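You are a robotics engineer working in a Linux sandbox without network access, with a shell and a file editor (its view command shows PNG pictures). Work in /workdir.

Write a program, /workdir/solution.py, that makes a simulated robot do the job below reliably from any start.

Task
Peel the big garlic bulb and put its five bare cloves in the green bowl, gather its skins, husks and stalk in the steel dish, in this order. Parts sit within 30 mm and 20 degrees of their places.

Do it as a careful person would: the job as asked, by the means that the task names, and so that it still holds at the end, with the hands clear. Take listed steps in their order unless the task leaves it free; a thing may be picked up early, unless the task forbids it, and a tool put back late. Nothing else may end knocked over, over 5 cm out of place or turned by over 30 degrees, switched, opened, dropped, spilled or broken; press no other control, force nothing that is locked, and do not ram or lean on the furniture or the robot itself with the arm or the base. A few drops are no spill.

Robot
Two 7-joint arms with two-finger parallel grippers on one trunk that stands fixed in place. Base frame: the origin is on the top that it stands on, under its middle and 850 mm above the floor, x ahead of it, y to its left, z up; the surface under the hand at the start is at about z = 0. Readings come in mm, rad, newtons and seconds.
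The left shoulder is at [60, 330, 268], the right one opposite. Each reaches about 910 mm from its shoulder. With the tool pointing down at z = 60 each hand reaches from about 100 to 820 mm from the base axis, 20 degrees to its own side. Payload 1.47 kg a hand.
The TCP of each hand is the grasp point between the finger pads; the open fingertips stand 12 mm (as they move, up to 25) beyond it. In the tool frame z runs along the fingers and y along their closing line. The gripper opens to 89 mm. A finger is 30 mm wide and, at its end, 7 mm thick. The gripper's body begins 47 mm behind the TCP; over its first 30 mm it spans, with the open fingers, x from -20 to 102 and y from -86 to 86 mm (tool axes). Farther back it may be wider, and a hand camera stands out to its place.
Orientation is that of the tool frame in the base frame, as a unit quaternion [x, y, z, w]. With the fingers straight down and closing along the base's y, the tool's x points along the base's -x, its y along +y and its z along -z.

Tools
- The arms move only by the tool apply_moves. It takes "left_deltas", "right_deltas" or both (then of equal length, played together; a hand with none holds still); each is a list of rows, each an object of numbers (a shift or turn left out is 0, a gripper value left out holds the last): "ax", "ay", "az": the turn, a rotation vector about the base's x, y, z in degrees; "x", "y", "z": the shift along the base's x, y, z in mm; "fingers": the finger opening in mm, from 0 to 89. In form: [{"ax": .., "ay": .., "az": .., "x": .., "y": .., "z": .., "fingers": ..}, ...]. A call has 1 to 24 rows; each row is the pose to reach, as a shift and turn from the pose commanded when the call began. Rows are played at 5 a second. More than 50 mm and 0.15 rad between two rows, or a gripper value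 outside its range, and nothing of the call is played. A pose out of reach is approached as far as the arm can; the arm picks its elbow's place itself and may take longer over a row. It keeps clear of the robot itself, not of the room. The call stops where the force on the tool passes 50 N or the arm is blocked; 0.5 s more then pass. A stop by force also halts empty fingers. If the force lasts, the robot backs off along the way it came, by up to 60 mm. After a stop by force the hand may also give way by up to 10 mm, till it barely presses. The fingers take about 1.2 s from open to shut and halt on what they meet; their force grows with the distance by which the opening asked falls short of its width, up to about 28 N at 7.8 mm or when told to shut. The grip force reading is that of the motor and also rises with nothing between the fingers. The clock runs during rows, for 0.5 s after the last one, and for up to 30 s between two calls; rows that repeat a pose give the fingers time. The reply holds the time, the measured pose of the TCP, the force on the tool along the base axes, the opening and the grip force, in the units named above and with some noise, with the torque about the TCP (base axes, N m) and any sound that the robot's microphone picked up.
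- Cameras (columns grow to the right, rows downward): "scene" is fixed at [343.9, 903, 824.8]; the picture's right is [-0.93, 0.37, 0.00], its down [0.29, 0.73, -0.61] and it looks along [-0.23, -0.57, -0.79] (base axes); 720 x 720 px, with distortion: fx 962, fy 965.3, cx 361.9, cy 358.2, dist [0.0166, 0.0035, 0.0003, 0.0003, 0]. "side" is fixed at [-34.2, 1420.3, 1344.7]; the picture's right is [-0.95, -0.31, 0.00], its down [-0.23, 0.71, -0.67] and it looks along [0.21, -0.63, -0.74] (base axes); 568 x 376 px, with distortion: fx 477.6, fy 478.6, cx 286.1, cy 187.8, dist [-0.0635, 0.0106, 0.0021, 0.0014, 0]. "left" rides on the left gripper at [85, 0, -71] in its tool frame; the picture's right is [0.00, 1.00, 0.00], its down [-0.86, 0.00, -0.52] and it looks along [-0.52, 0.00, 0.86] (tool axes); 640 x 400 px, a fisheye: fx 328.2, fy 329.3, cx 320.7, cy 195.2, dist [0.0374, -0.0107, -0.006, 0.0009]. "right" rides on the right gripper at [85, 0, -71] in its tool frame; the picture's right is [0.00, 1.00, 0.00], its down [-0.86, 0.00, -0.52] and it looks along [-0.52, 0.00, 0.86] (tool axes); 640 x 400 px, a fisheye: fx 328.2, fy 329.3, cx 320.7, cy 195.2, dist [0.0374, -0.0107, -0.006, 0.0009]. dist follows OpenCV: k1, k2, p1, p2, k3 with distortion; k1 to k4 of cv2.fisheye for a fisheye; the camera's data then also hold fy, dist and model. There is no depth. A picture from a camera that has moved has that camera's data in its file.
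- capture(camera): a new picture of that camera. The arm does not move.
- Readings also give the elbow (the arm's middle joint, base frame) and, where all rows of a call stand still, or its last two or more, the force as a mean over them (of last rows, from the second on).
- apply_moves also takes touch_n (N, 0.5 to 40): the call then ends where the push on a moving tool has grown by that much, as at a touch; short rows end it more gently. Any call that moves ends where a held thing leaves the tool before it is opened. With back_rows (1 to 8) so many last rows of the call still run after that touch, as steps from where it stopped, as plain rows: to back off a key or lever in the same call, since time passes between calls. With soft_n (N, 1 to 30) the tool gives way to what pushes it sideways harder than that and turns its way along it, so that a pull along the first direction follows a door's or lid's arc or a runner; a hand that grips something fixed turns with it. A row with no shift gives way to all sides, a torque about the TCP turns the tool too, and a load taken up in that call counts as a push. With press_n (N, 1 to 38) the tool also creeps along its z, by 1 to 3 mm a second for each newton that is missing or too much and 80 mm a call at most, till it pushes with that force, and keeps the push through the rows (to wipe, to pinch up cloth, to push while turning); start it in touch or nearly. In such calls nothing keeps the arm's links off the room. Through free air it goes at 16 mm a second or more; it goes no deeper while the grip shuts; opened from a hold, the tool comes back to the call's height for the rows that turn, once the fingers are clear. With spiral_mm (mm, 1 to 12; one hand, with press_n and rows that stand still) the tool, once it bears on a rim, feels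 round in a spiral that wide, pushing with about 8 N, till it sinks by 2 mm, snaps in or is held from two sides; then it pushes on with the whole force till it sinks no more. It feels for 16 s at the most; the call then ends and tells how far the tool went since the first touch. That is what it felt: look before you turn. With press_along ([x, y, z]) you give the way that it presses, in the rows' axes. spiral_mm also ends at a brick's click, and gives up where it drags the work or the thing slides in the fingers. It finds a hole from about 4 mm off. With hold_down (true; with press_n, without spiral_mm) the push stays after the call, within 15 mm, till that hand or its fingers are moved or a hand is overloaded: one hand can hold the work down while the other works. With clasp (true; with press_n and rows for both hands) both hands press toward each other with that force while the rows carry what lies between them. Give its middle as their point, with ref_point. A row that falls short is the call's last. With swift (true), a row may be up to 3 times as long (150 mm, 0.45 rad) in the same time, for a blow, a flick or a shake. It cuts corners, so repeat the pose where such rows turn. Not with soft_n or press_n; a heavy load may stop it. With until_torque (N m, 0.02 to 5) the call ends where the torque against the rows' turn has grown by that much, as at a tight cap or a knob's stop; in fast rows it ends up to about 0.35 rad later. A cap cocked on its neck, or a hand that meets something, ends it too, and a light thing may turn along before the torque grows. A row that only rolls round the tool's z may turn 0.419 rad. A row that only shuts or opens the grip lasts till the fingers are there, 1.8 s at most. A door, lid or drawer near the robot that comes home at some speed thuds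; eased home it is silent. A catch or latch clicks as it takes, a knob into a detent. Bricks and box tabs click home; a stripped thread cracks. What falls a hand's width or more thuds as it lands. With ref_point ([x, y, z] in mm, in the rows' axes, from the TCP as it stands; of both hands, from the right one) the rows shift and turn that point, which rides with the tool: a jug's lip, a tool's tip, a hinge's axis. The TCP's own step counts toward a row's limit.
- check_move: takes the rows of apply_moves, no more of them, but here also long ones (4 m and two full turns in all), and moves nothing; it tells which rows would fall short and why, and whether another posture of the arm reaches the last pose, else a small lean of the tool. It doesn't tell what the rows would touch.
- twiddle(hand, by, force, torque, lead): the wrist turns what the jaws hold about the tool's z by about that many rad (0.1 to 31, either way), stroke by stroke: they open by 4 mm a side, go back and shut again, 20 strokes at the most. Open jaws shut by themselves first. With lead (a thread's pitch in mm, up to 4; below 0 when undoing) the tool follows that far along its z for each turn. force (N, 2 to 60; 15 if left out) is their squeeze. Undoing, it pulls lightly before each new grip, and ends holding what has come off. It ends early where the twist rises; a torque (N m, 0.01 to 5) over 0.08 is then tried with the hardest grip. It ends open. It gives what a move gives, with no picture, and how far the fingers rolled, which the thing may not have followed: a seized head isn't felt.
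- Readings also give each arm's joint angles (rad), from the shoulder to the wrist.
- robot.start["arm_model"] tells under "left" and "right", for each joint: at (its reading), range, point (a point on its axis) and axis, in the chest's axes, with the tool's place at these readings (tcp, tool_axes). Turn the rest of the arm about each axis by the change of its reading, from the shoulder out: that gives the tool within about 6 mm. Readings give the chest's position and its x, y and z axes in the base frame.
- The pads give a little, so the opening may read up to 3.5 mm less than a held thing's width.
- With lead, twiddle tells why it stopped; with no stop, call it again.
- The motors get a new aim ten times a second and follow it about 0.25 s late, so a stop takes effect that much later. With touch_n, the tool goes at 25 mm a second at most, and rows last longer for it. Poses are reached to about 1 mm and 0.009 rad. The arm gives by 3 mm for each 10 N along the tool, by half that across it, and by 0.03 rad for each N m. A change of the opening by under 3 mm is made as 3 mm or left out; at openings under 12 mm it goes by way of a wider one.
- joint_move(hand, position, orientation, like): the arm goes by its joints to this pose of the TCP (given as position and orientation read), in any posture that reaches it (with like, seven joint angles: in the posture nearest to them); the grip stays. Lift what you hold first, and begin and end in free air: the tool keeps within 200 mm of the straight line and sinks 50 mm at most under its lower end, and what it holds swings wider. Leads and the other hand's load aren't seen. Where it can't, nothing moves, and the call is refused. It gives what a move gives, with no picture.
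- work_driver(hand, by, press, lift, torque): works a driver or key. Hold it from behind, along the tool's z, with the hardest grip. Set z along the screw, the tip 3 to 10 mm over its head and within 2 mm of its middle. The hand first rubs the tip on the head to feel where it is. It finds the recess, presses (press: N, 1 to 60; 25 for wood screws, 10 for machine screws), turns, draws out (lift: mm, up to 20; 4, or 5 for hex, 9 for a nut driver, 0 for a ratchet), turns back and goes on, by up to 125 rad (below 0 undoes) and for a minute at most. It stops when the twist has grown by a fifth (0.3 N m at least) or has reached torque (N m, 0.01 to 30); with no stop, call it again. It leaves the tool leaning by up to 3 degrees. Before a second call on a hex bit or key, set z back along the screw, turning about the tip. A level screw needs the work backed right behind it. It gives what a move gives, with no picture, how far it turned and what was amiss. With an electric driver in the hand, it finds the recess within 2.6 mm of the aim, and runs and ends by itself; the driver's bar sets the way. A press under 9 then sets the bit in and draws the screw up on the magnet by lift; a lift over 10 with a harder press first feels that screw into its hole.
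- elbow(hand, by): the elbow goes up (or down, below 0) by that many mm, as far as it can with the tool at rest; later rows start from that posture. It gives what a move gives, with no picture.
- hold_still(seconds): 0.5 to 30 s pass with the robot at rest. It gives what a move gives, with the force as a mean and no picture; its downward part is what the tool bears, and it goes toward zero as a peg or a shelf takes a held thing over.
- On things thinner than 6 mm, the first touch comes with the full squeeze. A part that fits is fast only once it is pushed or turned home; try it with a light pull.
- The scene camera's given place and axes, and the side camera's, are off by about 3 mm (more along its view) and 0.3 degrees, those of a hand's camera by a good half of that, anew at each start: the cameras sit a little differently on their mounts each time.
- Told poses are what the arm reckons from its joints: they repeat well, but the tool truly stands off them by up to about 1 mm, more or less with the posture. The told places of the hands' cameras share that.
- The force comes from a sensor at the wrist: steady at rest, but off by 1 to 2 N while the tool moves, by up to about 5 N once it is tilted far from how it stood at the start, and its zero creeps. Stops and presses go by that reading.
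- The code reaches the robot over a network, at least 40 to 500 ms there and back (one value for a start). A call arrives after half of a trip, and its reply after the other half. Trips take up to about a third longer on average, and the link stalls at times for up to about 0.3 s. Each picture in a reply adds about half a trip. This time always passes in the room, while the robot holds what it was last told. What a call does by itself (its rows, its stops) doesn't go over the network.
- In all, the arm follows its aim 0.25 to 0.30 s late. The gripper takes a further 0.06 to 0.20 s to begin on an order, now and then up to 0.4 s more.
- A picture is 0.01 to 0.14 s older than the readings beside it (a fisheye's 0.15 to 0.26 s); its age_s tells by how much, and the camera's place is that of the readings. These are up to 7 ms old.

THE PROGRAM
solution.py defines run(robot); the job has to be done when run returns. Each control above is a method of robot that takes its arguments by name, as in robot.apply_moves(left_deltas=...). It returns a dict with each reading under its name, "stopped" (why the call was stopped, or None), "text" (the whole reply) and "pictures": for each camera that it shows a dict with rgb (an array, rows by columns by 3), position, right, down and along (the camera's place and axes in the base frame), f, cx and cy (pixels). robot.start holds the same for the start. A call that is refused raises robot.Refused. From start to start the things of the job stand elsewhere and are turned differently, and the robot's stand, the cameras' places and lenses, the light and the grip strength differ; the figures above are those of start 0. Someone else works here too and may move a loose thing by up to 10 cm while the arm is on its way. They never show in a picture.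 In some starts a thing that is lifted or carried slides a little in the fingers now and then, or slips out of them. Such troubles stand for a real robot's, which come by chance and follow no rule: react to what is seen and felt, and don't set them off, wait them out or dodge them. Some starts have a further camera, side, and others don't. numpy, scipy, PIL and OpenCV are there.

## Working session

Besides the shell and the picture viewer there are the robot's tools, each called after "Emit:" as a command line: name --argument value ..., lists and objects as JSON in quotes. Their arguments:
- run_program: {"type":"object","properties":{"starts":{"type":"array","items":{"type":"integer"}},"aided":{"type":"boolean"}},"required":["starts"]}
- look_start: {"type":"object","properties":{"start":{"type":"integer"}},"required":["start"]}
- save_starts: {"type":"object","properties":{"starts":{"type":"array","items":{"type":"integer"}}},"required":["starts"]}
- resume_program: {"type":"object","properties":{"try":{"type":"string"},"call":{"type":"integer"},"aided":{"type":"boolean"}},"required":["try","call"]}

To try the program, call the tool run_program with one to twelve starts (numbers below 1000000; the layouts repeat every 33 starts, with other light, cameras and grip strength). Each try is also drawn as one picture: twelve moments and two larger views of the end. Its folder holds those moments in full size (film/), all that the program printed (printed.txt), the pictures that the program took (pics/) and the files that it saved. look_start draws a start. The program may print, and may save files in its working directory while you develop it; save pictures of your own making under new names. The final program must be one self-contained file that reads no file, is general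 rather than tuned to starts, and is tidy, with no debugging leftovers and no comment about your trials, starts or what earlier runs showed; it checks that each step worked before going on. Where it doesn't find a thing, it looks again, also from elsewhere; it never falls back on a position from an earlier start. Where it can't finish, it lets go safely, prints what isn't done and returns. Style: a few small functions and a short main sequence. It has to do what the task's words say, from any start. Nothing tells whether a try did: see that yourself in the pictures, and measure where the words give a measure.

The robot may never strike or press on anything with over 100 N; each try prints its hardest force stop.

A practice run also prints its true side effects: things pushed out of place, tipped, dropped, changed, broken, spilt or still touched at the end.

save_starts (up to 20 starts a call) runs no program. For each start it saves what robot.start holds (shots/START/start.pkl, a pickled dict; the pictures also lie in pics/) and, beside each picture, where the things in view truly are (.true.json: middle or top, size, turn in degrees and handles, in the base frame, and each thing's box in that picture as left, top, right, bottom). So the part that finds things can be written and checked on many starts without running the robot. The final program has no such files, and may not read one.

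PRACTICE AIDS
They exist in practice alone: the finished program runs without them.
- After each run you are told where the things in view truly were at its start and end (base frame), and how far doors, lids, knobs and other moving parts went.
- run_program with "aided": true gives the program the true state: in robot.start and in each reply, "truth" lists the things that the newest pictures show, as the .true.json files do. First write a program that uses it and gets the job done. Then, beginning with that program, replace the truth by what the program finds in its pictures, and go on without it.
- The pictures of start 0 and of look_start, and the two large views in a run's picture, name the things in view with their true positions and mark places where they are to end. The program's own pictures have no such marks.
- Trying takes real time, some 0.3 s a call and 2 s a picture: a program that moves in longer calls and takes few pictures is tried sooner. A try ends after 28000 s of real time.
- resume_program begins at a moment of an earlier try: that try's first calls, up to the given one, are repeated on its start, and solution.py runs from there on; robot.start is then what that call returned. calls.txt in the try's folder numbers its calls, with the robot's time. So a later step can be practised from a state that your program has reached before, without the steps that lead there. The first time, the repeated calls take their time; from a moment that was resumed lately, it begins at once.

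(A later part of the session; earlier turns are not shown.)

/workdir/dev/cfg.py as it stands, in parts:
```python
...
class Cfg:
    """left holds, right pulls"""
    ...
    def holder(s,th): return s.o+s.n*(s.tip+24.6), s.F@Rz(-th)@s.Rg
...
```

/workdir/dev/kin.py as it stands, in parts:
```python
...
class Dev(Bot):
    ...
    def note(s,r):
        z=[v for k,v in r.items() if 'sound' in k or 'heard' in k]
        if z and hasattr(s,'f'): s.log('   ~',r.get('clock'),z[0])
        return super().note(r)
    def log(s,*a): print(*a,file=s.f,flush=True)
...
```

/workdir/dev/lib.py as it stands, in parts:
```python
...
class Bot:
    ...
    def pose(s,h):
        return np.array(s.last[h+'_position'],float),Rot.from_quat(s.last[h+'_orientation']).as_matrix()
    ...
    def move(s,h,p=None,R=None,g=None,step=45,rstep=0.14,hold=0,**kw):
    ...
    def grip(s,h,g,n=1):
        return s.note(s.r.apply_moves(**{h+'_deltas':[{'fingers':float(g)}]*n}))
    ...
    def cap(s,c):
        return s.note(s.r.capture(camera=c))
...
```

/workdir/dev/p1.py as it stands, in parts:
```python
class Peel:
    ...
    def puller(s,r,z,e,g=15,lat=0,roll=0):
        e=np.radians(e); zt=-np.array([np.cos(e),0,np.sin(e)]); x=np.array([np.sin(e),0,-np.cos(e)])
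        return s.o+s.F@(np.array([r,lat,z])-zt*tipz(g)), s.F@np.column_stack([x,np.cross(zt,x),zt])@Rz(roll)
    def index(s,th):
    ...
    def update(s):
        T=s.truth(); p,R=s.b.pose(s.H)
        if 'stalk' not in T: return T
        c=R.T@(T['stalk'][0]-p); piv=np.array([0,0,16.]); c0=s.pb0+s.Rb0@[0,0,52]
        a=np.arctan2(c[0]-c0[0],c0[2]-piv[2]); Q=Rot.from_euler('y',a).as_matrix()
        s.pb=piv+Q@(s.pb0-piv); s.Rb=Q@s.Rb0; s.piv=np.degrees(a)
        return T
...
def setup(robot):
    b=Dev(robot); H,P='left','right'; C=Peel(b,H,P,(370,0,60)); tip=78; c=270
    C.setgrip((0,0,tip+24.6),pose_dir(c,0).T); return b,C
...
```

```bash
cd /workdir; D=$(ls -d runs/* | tail -1); echo $D; cat $D/log.txt | tr -s ' '
```

```text
runs/033_start9
go right [ 0. -0.56 -0. 2.53 0.56 1.22 1.36] 0.0
go left [ 1.11 -0.24 0. 2.43 0. 0.95 -1.82] 0.0
work l t 17.0 p [370.7, 54.8, 114.4] e [0.7, 0.6, 0.2] F [-0.3, 0.0, -0.1] M [0.06, -0.02, 0.03] gap 10.1 gf 28.0 [1.918, -0.693, -1.494, 2.747, 0.279, 0.157, -3.081] 
== shell 0 piv 0.7 skin:0,180 husk:23,87,155,226,311 clove:
 ~ 26.3 pop
 ~ 27.5 snap
 ~ 32.1 pop
gap 18.9 F[-0.1 -0.6 0.1] o1.8[-2. -0.1 0.8] n0[1.6 1.3 0.7] n1[1.8 0.7 1.3] n2[3.4 0.6 1. ] o1.8[-1.2 1. 2.1] n3[ 1.4 -0.1 1.8] n4[0.6 1.8 1.1] n5[4. 1. 0.7] o1.8[-0.6 1.6 1.8] o3.2[-2.3 1.5 2.5] o1.8[-1.7 1.7 2. ] False
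 ~ 45.6 pop, pop
 after skin:0,T husk:23,87,155,229,306 clove:
 touch z 30.4
== shell 180 piv 3.0 skin:352,T husk:17,90,162,231,302 clove:231
gap 0.0 F[ 0.4 0.1 -0.2] EMPTY
== shell 18 piv 1.1 skin:7,T husk:27,88,146,224,311 clove:
 ~ 78.6 pop, pop, pop, pop, pop, pop
gap 0.0 F[-3.6 3. -4.7] EMPTY
== shell 90 piv 4.3 skin:T,T husk:5,90,161,T,T clove:3,165,T,T
gap 8.8 F[-0.1 0.6 0.1] n0[-0.4 0.8 0.1] n1[ 1.3 0.8 -0.4] n2[ 1.6 0.7 -0.4] n3[ 0.8 -0.5 -0.6] n4[-0.2 1.4 0.2] n5[ 2.3 0.6 -0.3] o1.8[-1.3 0.9 1.1] o1.8[-1.8 0.1 1.6] o1.8[-1.4 0.5 1.3] o1.8[-0.8 0.4 1. ] o3.2[-2.3 0.3 1.5] False
 ~ 112.3 pop
 after skin:T,T husk:10,H,144,T,T clove:11,144,T,T
 touch z 60.4
== shell 162 piv 4.4 skin:T,T husk:8,T,144,T,T clove:T,T
 ~ 130.2 pop
gap 8.4 F[-0. 0.1 0.1] o1.8[-1.6 0.5 1.9] n0[0.7 0.8 1.8] n1[1.3 1.2 1.6] n2[1.2 0.3 1.9] n3[ 0.2 -0.5 2.2] n4[-0.8 1.5 2.4] n5[1.2 0.8 2.1] o1.8[-1.5 0.8 2.3] o1.8[-1.8 0.9 2.5] o1.8[-1.7 1. 2.5] False
 ~ 148.6 pop
 after skin:T,T husk:12,T,H,T,T clove:14,T,T
 touch z 61.0
== shell 234 piv 2.2 skin:T,T husk:16,T,T,T,T clove:18,T,T
gap 0.0 F[ 0.1 -0.1 0.2] EMPTY
== shell 306 piv 1.3 skin:T,T husk:17,T,T,T,T clove:18,T,T
gap 0.0 F[-0.1 0. 0. ] EMPTY
 skin:T,T husk:10,T,T,T,T clove:T,T
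end l t 186.8 p [370.7, 54.7, 113.9] e [1.0, 0.5, -0.2] F [-0.2, 0.1, 0.1] M [0.03, -0.02, 0.02] gap 9.7 gf 28.4 [1.473, -0.147, -0.951, 2.644, 1.354, 0.552, 2.155] 
end r t 186.8 p [370.7, -23.6, 141.3] e [0.7, 0.2, 0.3] F [0.6, 0.8, -1.7] M [0.02, 0.08, 0.04] gap 14.1 gf 0.1 [0.236, -0.129, 0.428, 2.539, 0.934, 0.581, 1.477] 
```

```bash
cd /workdir; cat > dev/e14.py <<'E'
def L(C,tag):
    b=C.b; r=b.last; B=C.F.T; t=str(tag)
    e=B@(np.array(r[C.P+'_position'])-C.p0[C.P]); h=B@(np.array(r[C.H+'_position'])-C.p0[C.H])
    w=B@np.degrees(Rot.from_matrix(b.pose(C.P)[1]@C.R0.T).as_rotvec())
    F=(B@(r[C.P+'_contact_force']-C.Z[C.P][0])-B@(r[C.H+'_contact_force']-C.Z[C.H][0]))/2
    M=B@(r[C.P+'_moment']-C.Z[C.P][1])
    f=lambda v,n=1:' '.join('%5.*f'%(n,x) for x in v)
    b.log('%-6s d %s | w %s | F %s | M %s'%(t,f(e-h),f(w),f(F),f(M,2)))
def Z(C):
    r=C.b.note(C.b.r.hold_still(seconds=1)); C.Z={h:(np.array(r[h+'_contact_force']),np.array(r[h+'_moment'])) for h in(C.H,C.P)}
    C.p0={h:np.array(r[h+'_position']) for h in(C.H,C.P)}; C.R0=C.b.pose(C.P)[1]
def run(robot):
    b,C=setup(robot); P=C.P; C.th=18; b.cmd[C.H]=b.pose(C.H); C.update(); C.index(18); C.update(); C.index(18)
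    b.move(P,*C.puller(35,64,15),g=16,step=15); b.cap(P); b.move(P,*C.puller(11,58,15),step=5,hold=1); b.cap(P); b.cap(C.H)
E
cat dev/lib.py dev/kin.py dev/cfg.py dev/p1.py dev/e14.py > solution.py
```

```text
(no output)
```

Emit:
resume_program --try "runs/033_start9" --call 130 --aided true

```text
start 9: the program ran to its end; ended at 195 s after 9 calls; force stops 0; side effects: big garlic is still touched; picture: runs/034_start9/film.png
truly, at the start (base frame, mm): bowl middle [217.0, -211.0, 34.0], turned -115.0 degrees; steel dish middle [254.0, 211.0, 30.0], turned 60.0 degrees; purple garlic husk middle [239.0, -25.0, 38.0], turned -78.0 degrees; purple garlic husk middle [245.0, -8.0, 38.0], turned -78.0 degrees; purple garlic husk middle [233.0, 6.0, 38.0], turned -78.0 degrees; purple garlic husk middle [212.0, -2.0, 38.0], turned -78.0 degrees; purple garlic husk middle [217.0, -27.0, 38.0], turned -78.0 degrees; big garlic skin middle [232.0, -27.0, 32.0], turned -78.0 degrees; big garlic skin middle [226.0, 4.0, 32.0], turned -78.0 degrees; big garlic stalk middle [229.0, -11.0, 52.0], turned -78.0 degrees; little garlic board middle [229.0, -11.0, 4.0], turned -78.0 degrees
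truly, at the end (base frame, mm): bowl middle [217.0, -211.0, 34.0], turned -115.0 degrees; big garlic clove middle [368.0, -12.0, 70.0], turned -142.0 degrees; big garlic clove middle [385.0, -112.0, 11.0], turned 167.0 degrees; big garlic clove middle [366.0, 34.0, 11.0], turned -157.0 degrees; big garlic clove middle [331.0, -13.0, 12.0], turned -139.0 degrees; steel dish middle [254.0, 211.0, 30.0], turned 60.0 degrees; purple garlic husk middle [367.0, -3.0, 80.0], turned -144.0 degrees; purple garlic husk middle [344.0, -101.0, 12.0], turned 172.0 degrees; purple garlic husk middle [388.0, -99.0, 12.0], turned 176.0 degrees; purple garlic husk middle [367.0, 44.0, 17.0], turned -157.0 degrees; purple garlic husk middle [327.0, -12.0, 25.0], turned -141.0 degrees; big garlic skin middle [326.0, -4.0, 22.0], turned 154.0 degrees; big garlic skin middle [370.0, 36.0, 18.0], turned -127.0 degrees; big garlic stalk middle [370.0, 17.0, 76.0], turned -132.0 degrees; little garlic board middle [229.0, -11.0, 4.0], turned -78.0 degrees
```

```bash
cd /workdir; D=$(ls -d runs/* | tail -1); echo $D; cat $D/log.txt; wc -l $D/calls.txt;  python3 dev/mont.py $(ls $D/pics/*.png | tail -3) -p 370,8,75 -m 48 -s 480 -c 3
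```

```text
runs/034_start9
139 runs/034_start9/calls.txt
```

View /workdir/out/m.png

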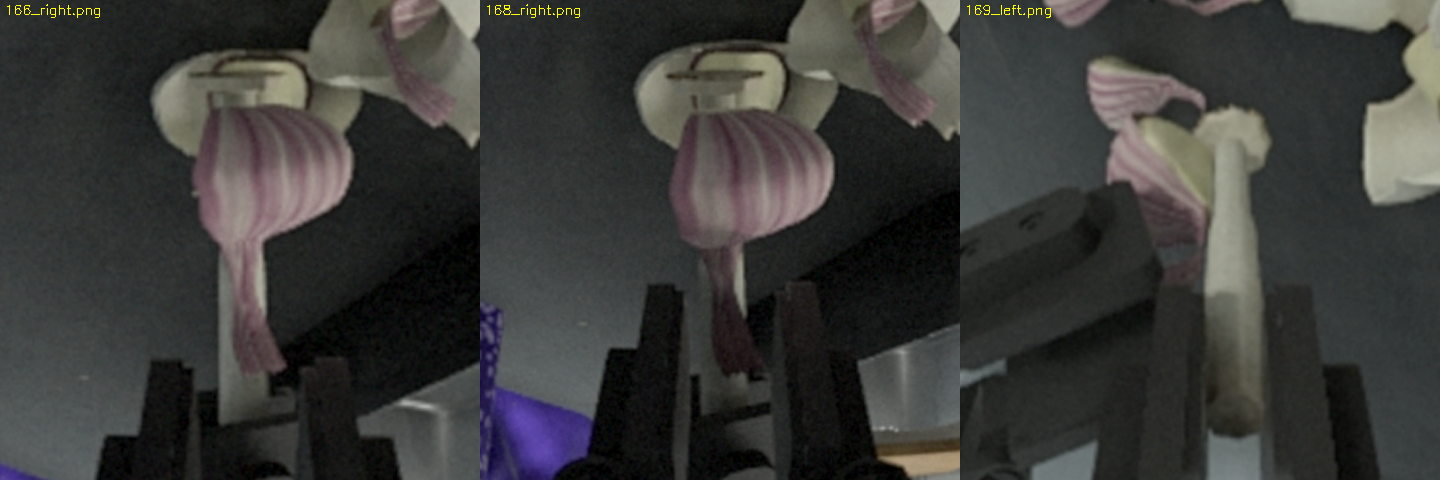

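```bash
cd /workdir; cat > dev/e15.py <<'E'
def run(robot):
    b=Dev(robot); C=Cfg(b); C.H='left'; C.P='right'
    b.cmd['left']=C.holder(18)
    C.index(90)
    b.move('right',*C.puller(30,63,15,lat=1.5),g=14,step=15); b.move('right',*C.puller(11,58,15,lat=1.5),step=5,hold=1); Z(C); b.cap('right')
    b.grip('right',0); L(C,'grip'); b.cap('right'); b.log(C.Z,C.p0)
E
cat dev/lib.py dev/kin.py dev/cfg.py dev/e14.py dev/e15.py > solution.py
```

```text
(no output)
```

Emit:
resume_program --try "runs/025_start9" --call 77

```text
start 9: the program ran to its end; ended at 118 s after 8 calls; force stops 0; side effects: big garlic is still touched; big husk is still touched; picture: runs/035_start9/film.png
truly, at the start (base frame, mm): bowl middle [217.0, -211.0, 34.0], turned -115.0 degrees; steel dish middle [254.0, 211.0, 30.0], turned 60.0 degrees; purple garlic husk middle [239.0, -25.0, 38.0], turned -78.0 degrees; purple garlic husk middle [245.0, -8.0, 38.0], turned -78.0 degrees; purple garlic husk middle [233.0, 6.0, 38.0], turned -78.0 degrees; purple garlic husk middle [212.0, -2.0, 38.0], turned -78.0 degrees; purple garlic husk middle [217.0, -27.0, 38.0], turned -78.0 degrees; big garlic skin middle [232.0, -27.0, 32.0], turned -78.0 degrees; big garlic skin middle [226.0, 4.0, 32.0], turned -78.0 degrees; big garlic stalk middle [229.0, -11.0, 52.0], turned -78.0 degrees; little garlic board middle [229.0, -11.0, 4.0], turned -78.0 degrees
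truly, at the end (base frame, mm): bowl middle [217.0, -211.0, 34.0], turned -115.0 degrees; big garlic clove middle [464.0, -133.0, 14.0], turned -90.0 degrees; big garlic clove middle [360.0, -12.0, 52.0], turned -180.0 degrees; big garlic clove middle [375.0, -5.0, 48.0], turned 180.0 degrees; big garlic clove middle [348.0, 13.0, 38.0], turned 180.0 degrees; steel dish middle [254.0, 211.0, 30.0], turned 60.0 degrees; purple garlic husk middle [465.0, -145.0, 14.0], turned -90.0 degrees; purple garlic husk middle [360.0, -8.0, 63.0], turned -180.0 degrees; purple garlic husk middle [376.0, 1.0, 58.0], turned 180.0 degrees; purple garlic husk middle [373.0, 20.0, 47.0], turned 180.0 degrees; purple garlic husk middle [347.0, 20.0, 48.0], turned 180.0 degrees; big garlic skin middle [458.0, -139.0, 14.0], turned -90.0 degrees; big garlic skin middle [368.0, -141.0, 14.0], turned 90.0 degrees; big garlic stalk middle [360.0, 14.0, 67.0], turned 180.0 degrees; little garlic board middle [229.0, -11.0, 4.0], turned -78.0 degrees
```

```bash
cd /workdir; D=$(ls -d runs/* | tail -1); echo $D; cat $D/log.txt; wc -l $D/calls.txt;  python3 dev/mont.py $(ls $D/pics/*.png | tail -2) -p 360,5,72 -m 35 -s 480 -c 2
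```

```text
runs/035_start9
index 90 l t 110.8 p [360.5, 38.9, 112.3] e [0.5, 0.1, 0.1] F [-0.2, 0.0, -0.1] M [0.04, -0.02, 0.0] gap 10.1 gf 27.6 [1.168, -0.11, -0.497, 2.615, 0.929, 0.454, 1.428]  
grip   d   0.0   0.3   0.0 | w   0.0   0.0   0.0 | F  -0.1   0.6  -0.0 | M -0.00 -0.01 -0.01
{'left': (array([-0.1,  0.1,  0.1]), array([ 0.05, -0.01,  0.  ])), 'right': (array([ 1. ,  1.1, -2.1]), array([0.11, 0.11, 0.09]))} {'left': array([360.5,  38.9, 112.4]), 'right': array([361.4, -11.6,  96. ])}
85 runs/035_start9/calls.txt
```

View /workdir/out/m.png

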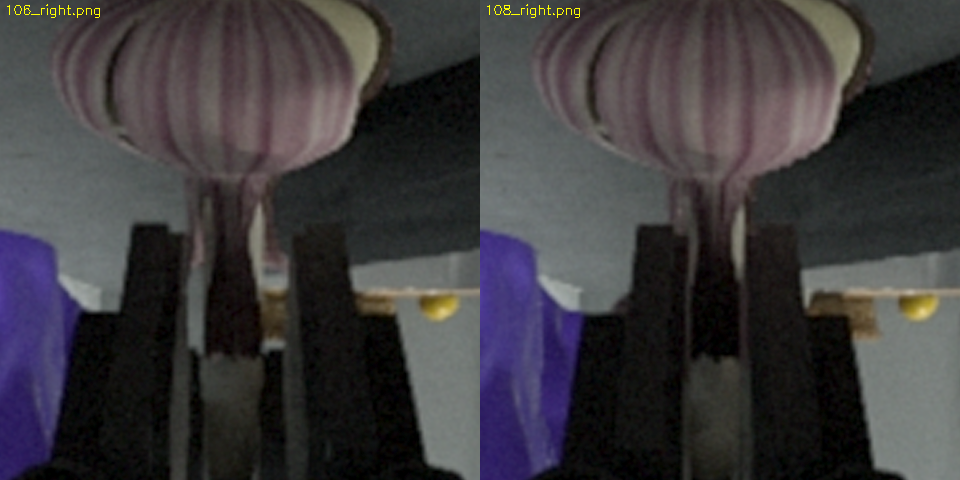

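```bash
cd /workdir && ls dev && cat dev/lib.py && cat dev/kin.py && cat dev/cfg.py
```

```text
cfg.py
e1.py
e10.py
e11.py
e12.py
e13.py
e14.py
e15.py
e2.py
e3.py
e4.py
e5.py
e6.py
e7.py
e8.py
e9.py
kin.py
lib.py
ls_starts.py
mont.py
p1.py
t1.py
t2.py
t3.py
t4.py
tab.py
import numpy as np, cv2, json, time, os
from scipy.spatial.transform import Rotation as Rot

def unit(v):
    v=np.asarray(v,float); return v/np.linalg.norm(v)
def frame(z,y):
    z=unit(z); y=np.asarray(y,float); y=unit(y-z*(y@z)); return np.column_stack([np.cross(y,z),y,z])
def hdir(deg): return np.array([np.cos(np.radians(deg)),np.sin(np.radians(deg)),0.])
UP=np.array([0,0,1.])
def pose_dir(az,tilt,roll=0):
    """tool z points towards azimuth az, tilt deg from straight down; roll 0 = camera on the upper/outer side"""
    z=hdir(az)*np.sin(np.radians(tilt))-UP*np.cos(np.radians(tilt))
    x=hdir(az)*np.cos(np.radians(tilt))+UP*np.sin(np.radians(tilt))
    R=np.column_stack([x,np.cross(z,x),z])
    return R@Rot.from_euler('z',roll,degrees=True).as_matrix()
class Bot:
    def __init__(s,robot):
        s.r=robot; s.last=robot.start; s.cmd={}; s.truth={}
        s.note(robot.start)
        for h in('left','right'): s.cmd[h]=s.pose(h)
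    def note(s,r):
        if 'left_position' in r: s.last=r
        if 'truth' in r: s.rawtruth=r['truth']
        return r
    def pose(s,h):
        return np.array(s.last[h+'_position'],float),Rot.from_quat(s.last[h+'_orientation']).as_matrix()
    def brief(s,tag,h):
        r=s.last
        print(tag,h,'t',r['clock'],'p',r[h+'_position'],'F',r[h+'_contact_force'],'M',r[h+'_moment'],'gap',r[h+'_finger_gap'],'gf',r[h+'_finger_force'],'q',r[h+'_joint angles'],'stop',r['stopped'],flush=True)
    def move(s,h,p=None,R=None,g=None,step=45,rstep=0.14,hold=0,**kw):
        p0,R0=s.cmd[h]
        p=p0 if p is None else np.asarray(p,float); R=R0 if R is None else R
        while True:
            p0,R0=s.cmd[h]
            d=p-p0; w=Rot.from_matrix(R@R0.T).as_rotvec()
            n=max(1,int(np.ceil(max(np.linalg.norm(d)/step,np.linalg.norm(w)/rstep))))
            m=min(n,24-hold); rows=[]
            for i in range(1,m+1):
                a=i/n; row=dict(zip(('x','y','z','ax','ay','az'),map(float,np.r_[d*a,np.degrees(w)*a])))
                if g is not None: row['fingers']=float(g)
                rows.append(row)
            rows+=[rows[-1]]*hold
            r=s.note(s.r.apply_moves(**{h+'_deltas':rows},**kw))
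            s.cmd[h]=s.pose(h) if r['stopped'] else (p0+d*m/n,Rot.from_rotvec(w*m/n).as_matrix()@R0)
            if m==n or r['stopped']: return r
    def grip(s,h,g,n=1):
        return s.note(s.r.apply_moves(**{h+'_deltas':[{'fingers':float(g)}]*n}))
    def jmove(s,h,p,R,like=None):
        kw={} if like is None else {'like':[float(x) for x in like]}
        r=s.note(s.r.joint_move(hand=h,position=[float(x) for x in p],orientation=[float(x) for x in Rot.from_matrix(R).as_quat()],**kw))
        s.cmd[h]=s.pose(h); return r
    def cap(s,c):
        return s.note(s.r.capture(camera=c))
    def show_truth(s,key='garlic'):
        t=s.rawtruth
        t=t['things'] if isinstance(t,dict) and 'things' in t else t
        for x in t:
            if key in x['name']: print('   ',{k:v for k,v in x.items() if k!='box'})
def tipz(g):
    return 12+np.sqrt(55**2-(35.465-(89-g)/2)**2)-42.04
def st(b,keys=('garlic',)):
    out=[]
    for x in b.rawtruth:
        if any(k in x['name'] for k in keys): out.append('%s %s y%d t%d'%(x['name'].split()[-1],[int(v) for v in x['centre']],x['yaw'],x['tilt']))
    print('    '+' | '.join(out))
def rotm(a,t):
    K=np.array([[0,-a[2],a[1]],[a[2],0,-a[0]],[-a[1],a[0],0]])
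    return np.eye(3)+np.sin(t)*K+(1-np.cos(t))*K@K
class Kin:
    def __init__(s,start,hand):
        m=start['arm_model'][hand]; c=np.array(start['chest position'],float)
        s.hand=hand; s.q0=np.array(m['at']); s.lim=np.array(m['range']); s.pt=np.array(m['point'])+c
        s.ax=np.array([unit(a) for a in m['axis']]); s.tcp=np.array(m['tcp'])+c; s.R0=Rot.from_matrix(np.array(m['tool_axes']).T).as_matrix()
    def fk(s,q):
        R=np.eye(3);t=np.zeros(3);P=[];A=[];F=[]
        for i in range(7):
            P.append(R@s.pt[i]+t);A.append(R@s.ax[i])
            Ri=rotm(s.ax[i],q[i]-s.q0[i]); t=t+R@(s.pt[i]-Ri@s.pt[i]); R=R@Ri; F.append((R,t))
        s.frames=F
        return R@s.tcp+t,R@s.R0,np.array(P),np.array(A)
    def ik(s,p,R,q,it=60,j3=0.0,w3=1.0):
        q=np.array(q,float)
        for _ in range(it):
            p1,R1,P,A=s.fk(q)
            e=np.r_[(p-p1)/300,Rot.from_matrix(R@R1.T).as_rotvec()]
            J=np.vstack([np.cross(A,p1-P).T/300,A.T])
            Ji=J.T@np.linalg.inv(J@J.T+1e-4*np.eye(6))
            g=np.zeros(7); g[2]=w3*(j3-q[2])
            m=0.35; g+=3*(np.maximum(s.lim[:,0]+m-q,0)-np.maximum(q-s.lim[:,1]+m,0))
            dq=Ji@e+0.5*(np.eye(7)-Ji@J)@g
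            dq*=min(1,0.4/np.abs(dq).max()); q=np.clip(q+dq,s.lim[:,0],s.lim[:,1])
            if np.abs(dq).max()<2e-4:break
        p1,R1,P,A=s.fk(q)
        return q,np.linalg.norm(p-p1)+300*Rot.from_matrix(R@R1.T).magnitude()
    def natural(s,p,R,j3=0.0):
        d=p-s.pt[0]; sg=s.ax[0][2]; best=None
        for q7 in(0,2,-2):
            q,e=s.ik(p,R,[sg*np.arctan2(d[1],d[0]),-0.1,0,2.2,0,1.1,q7],j3=j3)
            c=e*10+np.abs(q[[2,4]]).sum()
            if best is None or c<best[0]:best=(c,q,e)
        return best[1],best[2]
class Dev(Bot):
    def __init__(s,robot,start=None):
        super().__init__(robot)
        import pickle
        st0=robot.start if 'arm_model' in robot.start else pickle.load(open('/workdir/shots/9/start.pkl','rb'))
        s.K={h:Kin(st0,h) for h in('left','right')}
        s.f=open('log.txt','w')
    def go(s,h,p,R,j3=0.0):
        q,e=s.K[h].natural(np.asarray(p,float),R,j3)
        s.log('go',h,np.round(q,2),round(e,1))
        r=s.jmove(h,p,R,q); return r
    def note(s,r):
        z=[v for k,v in r.items() if 'sound' in k or 'heard' in k]
        if z and hasattr(s,'f'): s.log('   ~',r.get('clock'),z[0])
        return super().note(r)
    def log(s,*a): print(*a,file=s.f,flush=True)
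    def brief(s,tag,h,q=False):
        r=s.last
        s.log(tag,h[0],'t',r['clock'],'p',r[h+'_position'],'e',np.round(s.pose(h)[0]-s.cmd[h][0],1).tolist(),'F',r[h+'_contact_force'],'M',r[h+'_moment'],'gap',r[h+'_finger_gap'],'gf',r[h+'_finger_force'],r[h+'_joint angles'] if q else '',r['stopped'] or '', [v for k,v in r.items() if 'sound' in k or 'heard' in k] or '')
    def st(s,keys=('garlic',)):
        out=[]
        for x in s.rawtruth:
            if any(k in x['name'] for k in keys) and 'board' not in x['name']: out.append('%s %d,%d,%d y%d t%d'%(x['name'].split()[-1][:2],*x['centre'],x['yaw'],x['tilt']))
        s.log('    '+' | '.join(out))
def pulltest(b,h,d,n,step=1.5,keys=('garlic',),rot=None,go_on=False):
    o='left' if h=='right' else 'right'
    P,R=b.cmd[h]; F0={k:np.array(b.last[k+'_contact_force']) for k in(h,o)}; M0={k:np.array(b.last[k+'_moment']) for k in(h,o)}
    for i in range(n):
        if rot is None: r=b.move(h,P+unit(d)*step*(i+1),R,step=step,hold=2)
        else:
            Q=Rot.from_rotvec(unit(rot[1])*np.radians(step*(i+1))).as_matrix(); r=b.move(h,rot[0]+Q@(P-rot[0]),Q@R,step=5,hold=2)
        s=''
        for k in(h,o): s+=' %s F%s M%s g%s'%(k[0],np.round(r[k+'_contact_force']-F0[k],1).tolist(),np.round(r[k+'_moment']-M0[k],2).tolist(),r[k+'_finger_gap'])
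        snd=[v for k,v in r.items() if 'sound' in k or 'heard' in k]
        b.log(round(step*(i+1),1),s,snd,r['stopped'] or '')
        if go_on: b.cap(h); b.st(keys)
        elif snd or r['stopped']: break
    b.cap(h); b.st(keys)
def ptest(b,h,path,a,F0=None):
    """path: list of (p,R); logs force in radial/tangential/up axes"""
    o='left' if h=='right' else 'right'
    B=np.array([hdir(a),hdir(a+90),UP])
    for p,R in path:
        r=b.move(h,p,R,step=5,hold=2)
        s=''
        for k in(h,o): s+=' %s F%s M%s'%(k[0],np.round(B@(r[k+'_contact_force']-np.array(F0[k][0])),1).tolist(),np.round(B@(r[k+'_moment']-np.array(F0[k][1])),2).tolist())
        snd=[v for k,v in r.items() if 'sound' in k or 'heard' in k]
        b.log(s,r[h+'_finger_gap'],snd or '',r['stopped'] or '')
        if snd or r['stopped']: break
F9={'right':([0.75,0.85,-1.4],[-0.01,0.13,0.06]),'left':([-0.2,0.3,0.2],[-0.02,-0.02,0.01])}
def Rz(d): return Rot.from_euler('z',d,degrees=True).as_matrix()
class Cfg:
    """left holds, right pulls"""
    def __init__(s,b,W=(360,0,45),tilt=30,c=270,tip=79):
        s.b=b; t=np.radians(tilt); s.n=np.array([0,np.sin(t),np.cos(t)]); s.u=np.array([0,-np.cos(t),np.sin(t)]); s.v=np.cross(s.n,s.u)
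        s.o=np.array(W,float)-s.n*26; s.c=c; s.tip=tip; s.Rg=pose_dir(c,0)
        s.F=np.column_stack([s.u,s.v,s.n])
    def holder(s,th): return s.o+s.n*(s.tip+24.6), s.F@Rz(-th)@s.Rg
    def puller(s,r,z,e=30,g=15,lat=0):
        e=np.radians(e); zt=-(s.u*np.cos(e)+s.n*np.sin(e)); x=s.u*np.sin(e)-s.n*np.cos(e)
        return s.o+s.u*r+s.n*z+s.v*lat-zt*tipz(g), np.column_stack([x,np.cross(zt,x),zt])
    def index(s,th):
        b=s.b; p,R=s.holder(th); p0,R0=b.cmd['left']; q=b.last['left_joint angles']
        d=(Rot.from_matrix(R0.T@R).as_rotvec())[2]
        sg=b.K['left'].fk(q)[3][6]@R[:,2]
        if abs(q[6]+sg*d)>3.0: d-=np.sign(d)*2*np.pi
        n=max(1,int(np.ceil(abs(d)/0.3)))
        rows=[dict(zip(('x','y','z','ax','ay','az'),map(float,np.r_[(p-p0)*i/n,np.degrees(R0[:,2]*d*i/n)]))) for i in range(1,n+1)]
        b.note(b.r.apply_moves(left_deltas=rows)); b.cmd['left']=(p,Rot.from_rotvec(R0[:,2]*d).as_matrix()@R0)
        b.move('left',p,R,hold=1); b.brief('index %d'%th,'left',1)
    def zero(s):
        r=s.b.note(s.b.r.hold_still(seconds=0.6)); s.F0={k:(r[k+'_contact_force'],r[k+'_moment']) for k in('left','right')}
    def pull(s,path,stop=True):
        b=s.b;B=s.F.T
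        for p,R in path:
            r=b.move('right',p,R,step=5,hold=2); t=''
            for k in('right','left'): t+=' %s F%s M%s'%(k[0],np.round(B@(r[k+'_contact_force']-np.array(s.F0[k][0])),1).tolist(),np.round(B@(r[k+'_moment']-np.array(s.F0[k][1])),2).tolist())
            snd=[v for k,v in r.items() if 'sound' in k or 'heard' in k]
            b.log(t,r['right_finger_gap'],snd or '',r['stopped'] or '')
            if stop and(snd or r['stopped']): break
    def st(s):
        out=[]
        for x in s.b.rawtruth:
            if 'garlic' in x['name'] and 'board' not in x['name']:
                d=s.F.T@(np.array(x['centre'])-s.o); out.append('%s r%.0f a%.0f z%.0f t%d'%(x['name'].split()[-1][:2],np.hypot(*d[:2]),np.degrees(np.arctan2(d[1],d[0])),d[2],x['tilt']))
        s.b.log('    '+' | '.join(out))
def path(b,h,poses,**kw):
    p0,R0=b.cmd[h]; rows=[]
    for q in poses:
        p,R=q[:2]; row=dict(zip(('x','y','z','ax','ay','az'),map(float,np.r_[p-p0,np.degrees(Rot.from_matrix(R@R0.T).as_rotvec())])))
        if len(q)>2: row['fingers']=float(q[2])
        rows.append(row)
    r=b.note(b.r.apply_moves(**{h+'_deltas':rows},**kw)); b.cmd[h]=b.pose(h) if r['stopped'] else tuple(poses[-1][:2])
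    return r
def snd(r): return [v for k,v in r.items() if 'sound' in k or 'heard' in k]
def lg(C,tag=''):
    b=C.b; r=b.last; B=C.F.T
    t=str(tag)
    for k in('right','left'):
        t+=' %s e%s F%s M%s'%(k[0],np.round(B@(r[k+'_position']-b.cmd[k][0]),1).tolist(),np.round(B@(r[k+'_contact_force']-np.array(C.F0[k][0])),1).tolist(),np.round(B@(r[k+'_moment']-np.array(C.F0[k][1])),2).tolist())
    b.log(t.replace(', ',' '),r['right_finger_gap'],snd(r) or '',r['stopped'] or '')
    return snd(r)
def swing(C,pose,deg,piv,shift=(0,0,0),axis=None):
    """rotate pose about -v (bottom outward) through bulb point piv=(r,z), then shift in (u,v,n)"""
    p,R=pose; c=C.o+C.u*piv[0]+C.n*piv[1]
    Q=Rot.from_rotvec((-C.v if axis is None else C.F@unit(axis))*np.radians(deg)).as_matrix()
    return c+Q@(p-c)+C.F@np.array(shift,float),Q@R
```

```bash
cd /workdir && cat dev/e14.py && echo ------- && cat dev/e15.py && echo ---- && cat runs/035_start9/log.txt | tail -30 && tail -12 runs/035_start9/calls.txt | cut -c1-200
```

```text
def L(C,tag):
    b=C.b; r=b.last; B=C.F.T; t=str(tag)
    e=B@(np.array(r[C.P+'_position'])-C.p0[C.P]); h=B@(np.array(r[C.H+'_position'])-C.p0[C.H])
    w=B@np.degrees(Rot.from_matrix(b.pose(C.P)[1]@C.R0.T).as_rotvec())
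    F=(B@(r[C.P+'_contact_force']-C.Z[C.P][0])-B@(r[C.H+'_contact_force']-C.Z[C.H][0]))/2
    M=B@(r[C.P+'_moment']-C.Z[C.P][1])
    f=lambda v,n=1:' '.join('%5.*f'%(n,x) for x in v)
    b.log('%-6s d %s | w %s | F %s | M %s'%(t,f(e-h),f(w),f(F),f(M,2)))
def Z(C):
    r=C.b.note(C.b.r.hold_still(seconds=1)); C.Z={h:(np.array(r[h+'_contact_force']),np.array(r[h+'_moment'])) for h in(C.H,C.P)}
    C.p0={h:np.array(r[h+'_position']) for h in(C.H,C.P)}; C.R0=C.b.pose(C.P)[1]
def run(robot):
    b,C=setup(robot); P=C.P; C.th=18; b.cmd[C.H]=b.pose(C.H); C.update(); C.index(18); C.update(); C.index(18)
    b.move(P,*C.puller(35,64,15),g=16,step=15); b.cap(P); b.move(P,*C.puller(11,58,15),step=5,hold=1); b.cap(P); b.cap(C.H)
-------
def run(robot):
    b=Dev(robot); C=Cfg(b); C.H='left'; C.P='right'
    b.cmd['left']=C.holder(18)
    C.index(90)
    b.move('right',*C.puller(30,63,15,lat=1.5),g=14,step=15); b.move('right',*C.puller(11,58,15,lat=1.5),step=5,hold=1); Z(C); b.cap('right')
    b.grip('right',0); L(C,'grip'); b.cap('right'); b.log(C.Z,C.p0)
----
index 90 l t 110.8 p [360.5, 38.9, 112.3] e [0.5, 0.1, 0.1] F [-0.2, 0.0, -0.1] M [0.04, -0.02, 0.0] gap 10.1 gf 27.6 [1.168, -0.11, -0.497, 2.615, 0.929, 0.454, 1.428]  
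grip   d   0.0   0.3   0.0 | w   0.0   0.0   0.0 | F  -0.1   0.6  -0.0 | M -0.00 -0.01 -0.01
{'left': (array([-0.1,  0.1,  0.1]), array([ 0.05, -0.01,  0.  ])), 'right': (array([ 1. ,  1.1, -2.1]), array([0.11, 0.11, 0.09]))} {'left': array([360.5,  38.9, 112.4]), 'right': array([361.4, -11.6,  96. ])}
74 105.9 s apply_moves
75 107.1 s apply_moves
76 107.3 s capture
77 107.7 s capture
78 109.6 s apply_moves
79 110.8 s apply_moves
80 111.9 s apply_moves
81 113.7 s apply_moves
82 115.5 s hold_still
83 115.7 s capture
84 117.4 s apply_moves
85 117.6 s capture
```

```bash
cd /workdir && ls runs/035_start9/pics | tail -5; cat dev/p1.py; cat dev/mont.py
```

```text
099_left.png
106_right.json
106_right.png
108_right.json
108_right.png
class Peel:
    def __init__(s,b,H,P,W,tilt=45):
        s.b=b; s.H=H; s.P=P; sg=1 if H=='left' else -1; t=np.radians(tilt); s.sg=sg
        n=np.array([0,sg*np.sin(t),np.cos(t)]); u=np.array([0,-sg*np.cos(t),np.sin(t)]); s.F=np.column_stack([u,np.cross(n,u),n]); s.o=np.array(W,float)-n*26
        s.th=0
    def setgrip(s,pb,Rb):
        """bulb pose in holder tool frame"""
        s.pb=np.array(pb,float); s.Rb=Rb; s.pb0=s.pb.copy(); s.Rb0=Rb.copy()
    def holder(s,th):
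        R=s.F@Rz(-th)@s.Rb.T; return s.o-R@s.pb,R
    def puller(s,r,z,e,g=15,lat=0,roll=0):
        e=np.radians(e); zt=-np.array([np.cos(e),0,np.sin(e)]); x=np.array([np.sin(e),0,-np.cos(e)])
        return s.o+s.F@(np.array([r,lat,z])-zt*tipz(g)), s.F@np.column_stack([x,np.cross(zt,x),zt])@Rz(roll)
    def index(s,th):
        b=s.b;H=s.H; s.th=th; p,R=s.holder(th); p0,R0=b.cmd[H]; q=b.last[H+'_joint angles']
        d=(Rot.from_matrix(R0.T@R).as_rotvec())[2]
        sg=b.K[H].fk(q)[3][6]@R[:,2]
        if abs(q[6]+sg*d)>np.pi: d-=np.sign(d)*2*np.pi
        n=int(np.ceil(abs(d)/0.35))
        if n>1:
            rows=[dict(zip(('ax','ay','az'),map(float,np.degrees(R0[:,2]*d*i/n)))) for i in range(1,n+1)]
            b.note(b.r.apply_moves(**{H+'_deltas':rows})); b.cmd[H]=(p0,Rot.from_rotvec(R0[:,2]*d).as_matrix()@R0)
        b.move(H,p,R,hold=1)
    def truth(s):
        s.b.cap(s.P); out={}
        for x in s.b.rawtruth:
            if 'garlic' in x['name'] and 'board' not in x['name']: out.setdefault(x['name'].split()[-1],[]).append(np.array(x['centre'],float))
        return out
    def update(s):
        T=s.truth(); p,R=s.b.pose(s.H)
        if 'stalk' not in T: return T
        c=R.T@(T['stalk'][0]-p); piv=np.array([0,0,16.]); c0=s.pb0+s.Rb0@[0,0,52]
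        a=np.arctan2(c[0]-c0[0],c0[2]-piv[2]); Q=Rot.from_euler('y',a).as_matrix()
        s.pb=piv+Q@(s.pb0-piv); s.Rb=Q@s.Rb0; s.piv=np.degrees(a)
        return T
    def state(s,T):
        out=''
        for k in('skin','husk','clove'):
            L=[]
            for c in T.get(k,[]):
                d=s.F.T@(c-s.o); L.append('%d'%((np.degrees(np.arctan2(d[1],d[0]))+s.th)%360) if np.hypot(*d[:2])<26 and 15<d[2]<45 else ('H' if np.linalg.norm(c-s.b.pose(s.P)[0])<75 and c[2]>25 else 'T'))
            out+=' %s:%s'%(k,','.join(L))
        return out
    def force(s):
        return s.F.T@(np.array(s.b.last[s.P+'_contact_force'])-s.F0)
    def step(s,pose,d):
        r=path(s.b,s.P,[(pose[0]+s.F@np.array(d,float),pose[1])]*2); return r
    def shell(s,th,r,z,e,g,spot,err=(0,0,0)):
        b=s.b;P=s.P
        s.index(th); b.move(P,*s.puller(r+40,z+40*np.tan(np.radians(e)),e),g=g,step=25)
        T=s.update(); s.index(th); b.log('== shell',th,'piv %.1f'%s.piv,s.state(T))
        pose=s.puller(r+err[0],z+err[2],e,lat=err[1]); b.move(P,*pose,step=8,hold=2); s.F0=np.array(b.last[P+'_contact_force'])
        r_=b.grip(P,0); gap=r_[P+'_finger_gap']; popped='pop' in str(snd(r_)); t='gap %.1f F%s'%(gap,np.round(s.force(),1))
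        if gap<3: b.log(t,'EMPTY'); b.grip(P,g); b.move(P,*s.puller(r+40,z+40*np.tan(np.radians(e)),e),step=15); return
        k=0; free=False
        for attempt in range(4):
            while not popped and k<len(NUDGE):
                popped='pop' in str(snd(s.step(pose,NUDGE[k]))); t+=' n%d%s'%(k,np.round(s.force(),1)); k+=1
            for d in(1.8,3.2,5):
                s.step(pose,(d,0,-0.15*d)); f=s.force(); t+=' o%s%s'%(d,np.round(f,1))
                if f[0]<-1.0: break
            else: free=True; break
            popped=False; s.step(pose,(0,0,0))
        b.log(t,free)
        path(b,P,[(pose[0]+s.F@[d,0,-1.5],pose[1]) for d in(8,12,18,26,36,48)])
        b.log('   after',s.state(s.truth()))
        p,R=b.cmd[P]; b.move(P,[spot[0],spot[1],110],R,step=35); b.move(P,[spot[0],spot[1],30],R,step=5,touch_n=1.5)
        b.log('   touch z',b.last[P+'_position'][2]); b.grip(P,g+10); b.move(P,b.cmd[P][0]-R[:,2]*40+UP*40,R,step=25)
NUDGE=[(-.8,0,0),(-1.6,0,0),(-2.4,0,0),(-1,1.2,0),(-1,-1.2,0),(-3.2,0,0)]
def thing(b,name): return [x for x in b.rawtruth if name in x['name']][0]
def setup(robot):
    b=Dev(robot); H,P='left','right'; C=Peel(b,H,P,(370,0,60)); tip=78; c=270
    C.setgrip((0,0,tip+24.6),pose_dir(c,0).T); return b,C
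def run(robot):
    b,C=setup(robot); H,P=C.H,C.P
    s=thing(b,'big garlic stalk'); G=np.array(s['centre'][:2]+[0.]); yaw=s['yaw']
    b.go(P,[370,-220,260],pose_dir(90,30,180))
    R=Rz(yaw)@C.Rb.T; p=G+UP*C.pb[2]
    b.go(H,p+UP*80,R); b.move(H,p+UP*40,R,g=30); b.move(H,p,R,step=15,hold=1); b.grip(H,0); b.move(H,p+UP*50,R,step=15)
    p,R=C.holder(0); b.move(H,p+UP*30,R,step=25); b.move(H,p,R,step=15,hold=1); b.brief('work',H,1)
    for th,spot in((0,(490,-170)),(180,(490,-90))): C.shell(th,25.5,49,25,28,spot)
    for k in range(5): C.shell(18+72*k,11,58,15,14,(300+45*k,-110 if k else -100))
    C.index(18); b.move(P,*C.puller(50,60,15),step=25); b.log(C.state(C.update())); b.brief('end',H,1); b.brief('end',P,1)
import sys,json,numpy as np,cv2
from PIL import Image,ImageDraw
def load(f):
    c=json.load(open(f[:-4]+'.json')); c['rgb']=np.array(Image.open(f).convert('RGB')); return c
def project(c,P):
    P=np.atleast_2d(P).astype(float)-np.array(c['position'])
    x,y,z=P@np.array(c['right']),P@np.array(c['down']),P@np.array(c['along'])
    d=c['dist']
    if c['model']=='fisheye':
        r=np.hypot(x,y)+1e-9; t=np.arctan2(r,z); td=t*(1+d[0]*t**2+d[1]*t**4+d[2]*t**6+d[3]*t**8); u,v=x/r*td,y/r*td
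    else:
        a,b=x/z,y/z; r2=a*a+b*b; k=1+d[0]*r2+d[1]*r2**2+d[4]*r2**3
        u=a*k+2*d[2]*a*b+d[3]*(r2+2*a*a); v=b*k+d[2]*(r2+2*b*b)+2*d[3]*a*b
    return np.c_[u*c['f']+c['cx'],v*c['fy']+c['cy']]
def gam(a,g=0.75): return (255*(a/255.)**g).astype(np.uint8)
def montage(ims,out,cols=3,labels=None):
    w=max(i.shape[1] for i in ims);h=max(i.shape[0] for i in ims)
    W=np.zeros((h*((len(ims)+cols-1)//cols),w*cols,3),np.uint8)
    for k,im in enumerate(ims):
        im=np.ascontiguousarray(im).copy()
        if labels: cv2.putText(im,str(labels[k]),(4,14),0,0.45,(255,255,0),1)
        W[h*(k//cols):h*(k//cols)+im.shape[0],w*(k%cols):w*(k%cols)+im.shape[1]]=im
    Image.fromarray(W).save(out)
def crop(c,P,mm=55,size=480):
    uv=project(c,P)[0]; s=mm*c['f']/np.linalg.norm(np.array(P)-c['position'])
    k=size/(2*s); M=np.array([[k,0,size/2-k*uv[0]],[0,k,size/2-k*uv[1]]])
    return cv2.warpAffine(c['rgb'],M,(size,size),flags=cv2.INTER_CUBIC),M
def rays(c,uv):
    uv=np.atleast_2d(uv).astype(float); K=np.array([[c['f'],0,c['cx']],[0,c['fy'],c['cy']],[0,0,1]])
    if c['model']=='fisheye':
        x=(uv[:,0]-c['cx'])/c['f']; y=(uv[:,1]-c['cy'])/c['fy']; td=np.hypot(x,y)+1e-12; t=td.copy(); d=c['dist']
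        for _ in range(10): t=td/(1+d[0]*t**2+d[1]*t**4+d[2]*t**6+d[3]*t**8)
        v=np.c_[np.sin(t)*x/td,np.sin(t)*y/td,np.cos(t)]
    else:
        n=cv2.undistortPoints(uv[:,None],K,np.array(c['dist']))[:,0]; v=np.c_[n,np.ones(len(n))]
    v=v@np.array([c['right'],c['down'],c['along']]); return v/np.linalg.norm(v,axis=1)[:,None]
def tri(obs):
    A=np.zeros((3,3));b=np.zeros(3);L=[]
    for c,uv in obs:
        d=rays(c,uv)[0];M=np.eye(3)-np.outer(d,d);A+=M;b+=M@c['position'];L.append((M,np.array(c['position'])))
    P=np.linalg.solve(A,b); return P,[round(float(np.linalg.norm(M@(P-o))),2) for M,o in L]
if __name__=='__main__':
    import argparse
    a=argparse.ArgumentParser(); a.add_argument('f',nargs='+'); a.add_argument('-p'); a.add_argument('-m',type=float,default=55); a.add_argument('-s',type=int,default=480); a.add_argument('-c',type=int,default=3); a.add_argument('-o',default='out/m.png'); a.add_argument('-z',type=float,default=1)
    a=a.parse_args(); ims=[]
    for f in a.f:
        if a.p: ims.append(gam(crop(load(f),[float(x) for x in a.p.split(',')],a.m,a.s)[0]))
        else: ims.append(gam(cv2.resize(np.array(Image.open(f).convert('RGB')),None,fx=a.z,fy=a.z,interpolation=cv2.INTER_AREA if a.z<1 else cv2.INTER_CUBIC)))
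    montage(ims,a.o,a.c,[f.split('/')[-1] for f in a.f])
```

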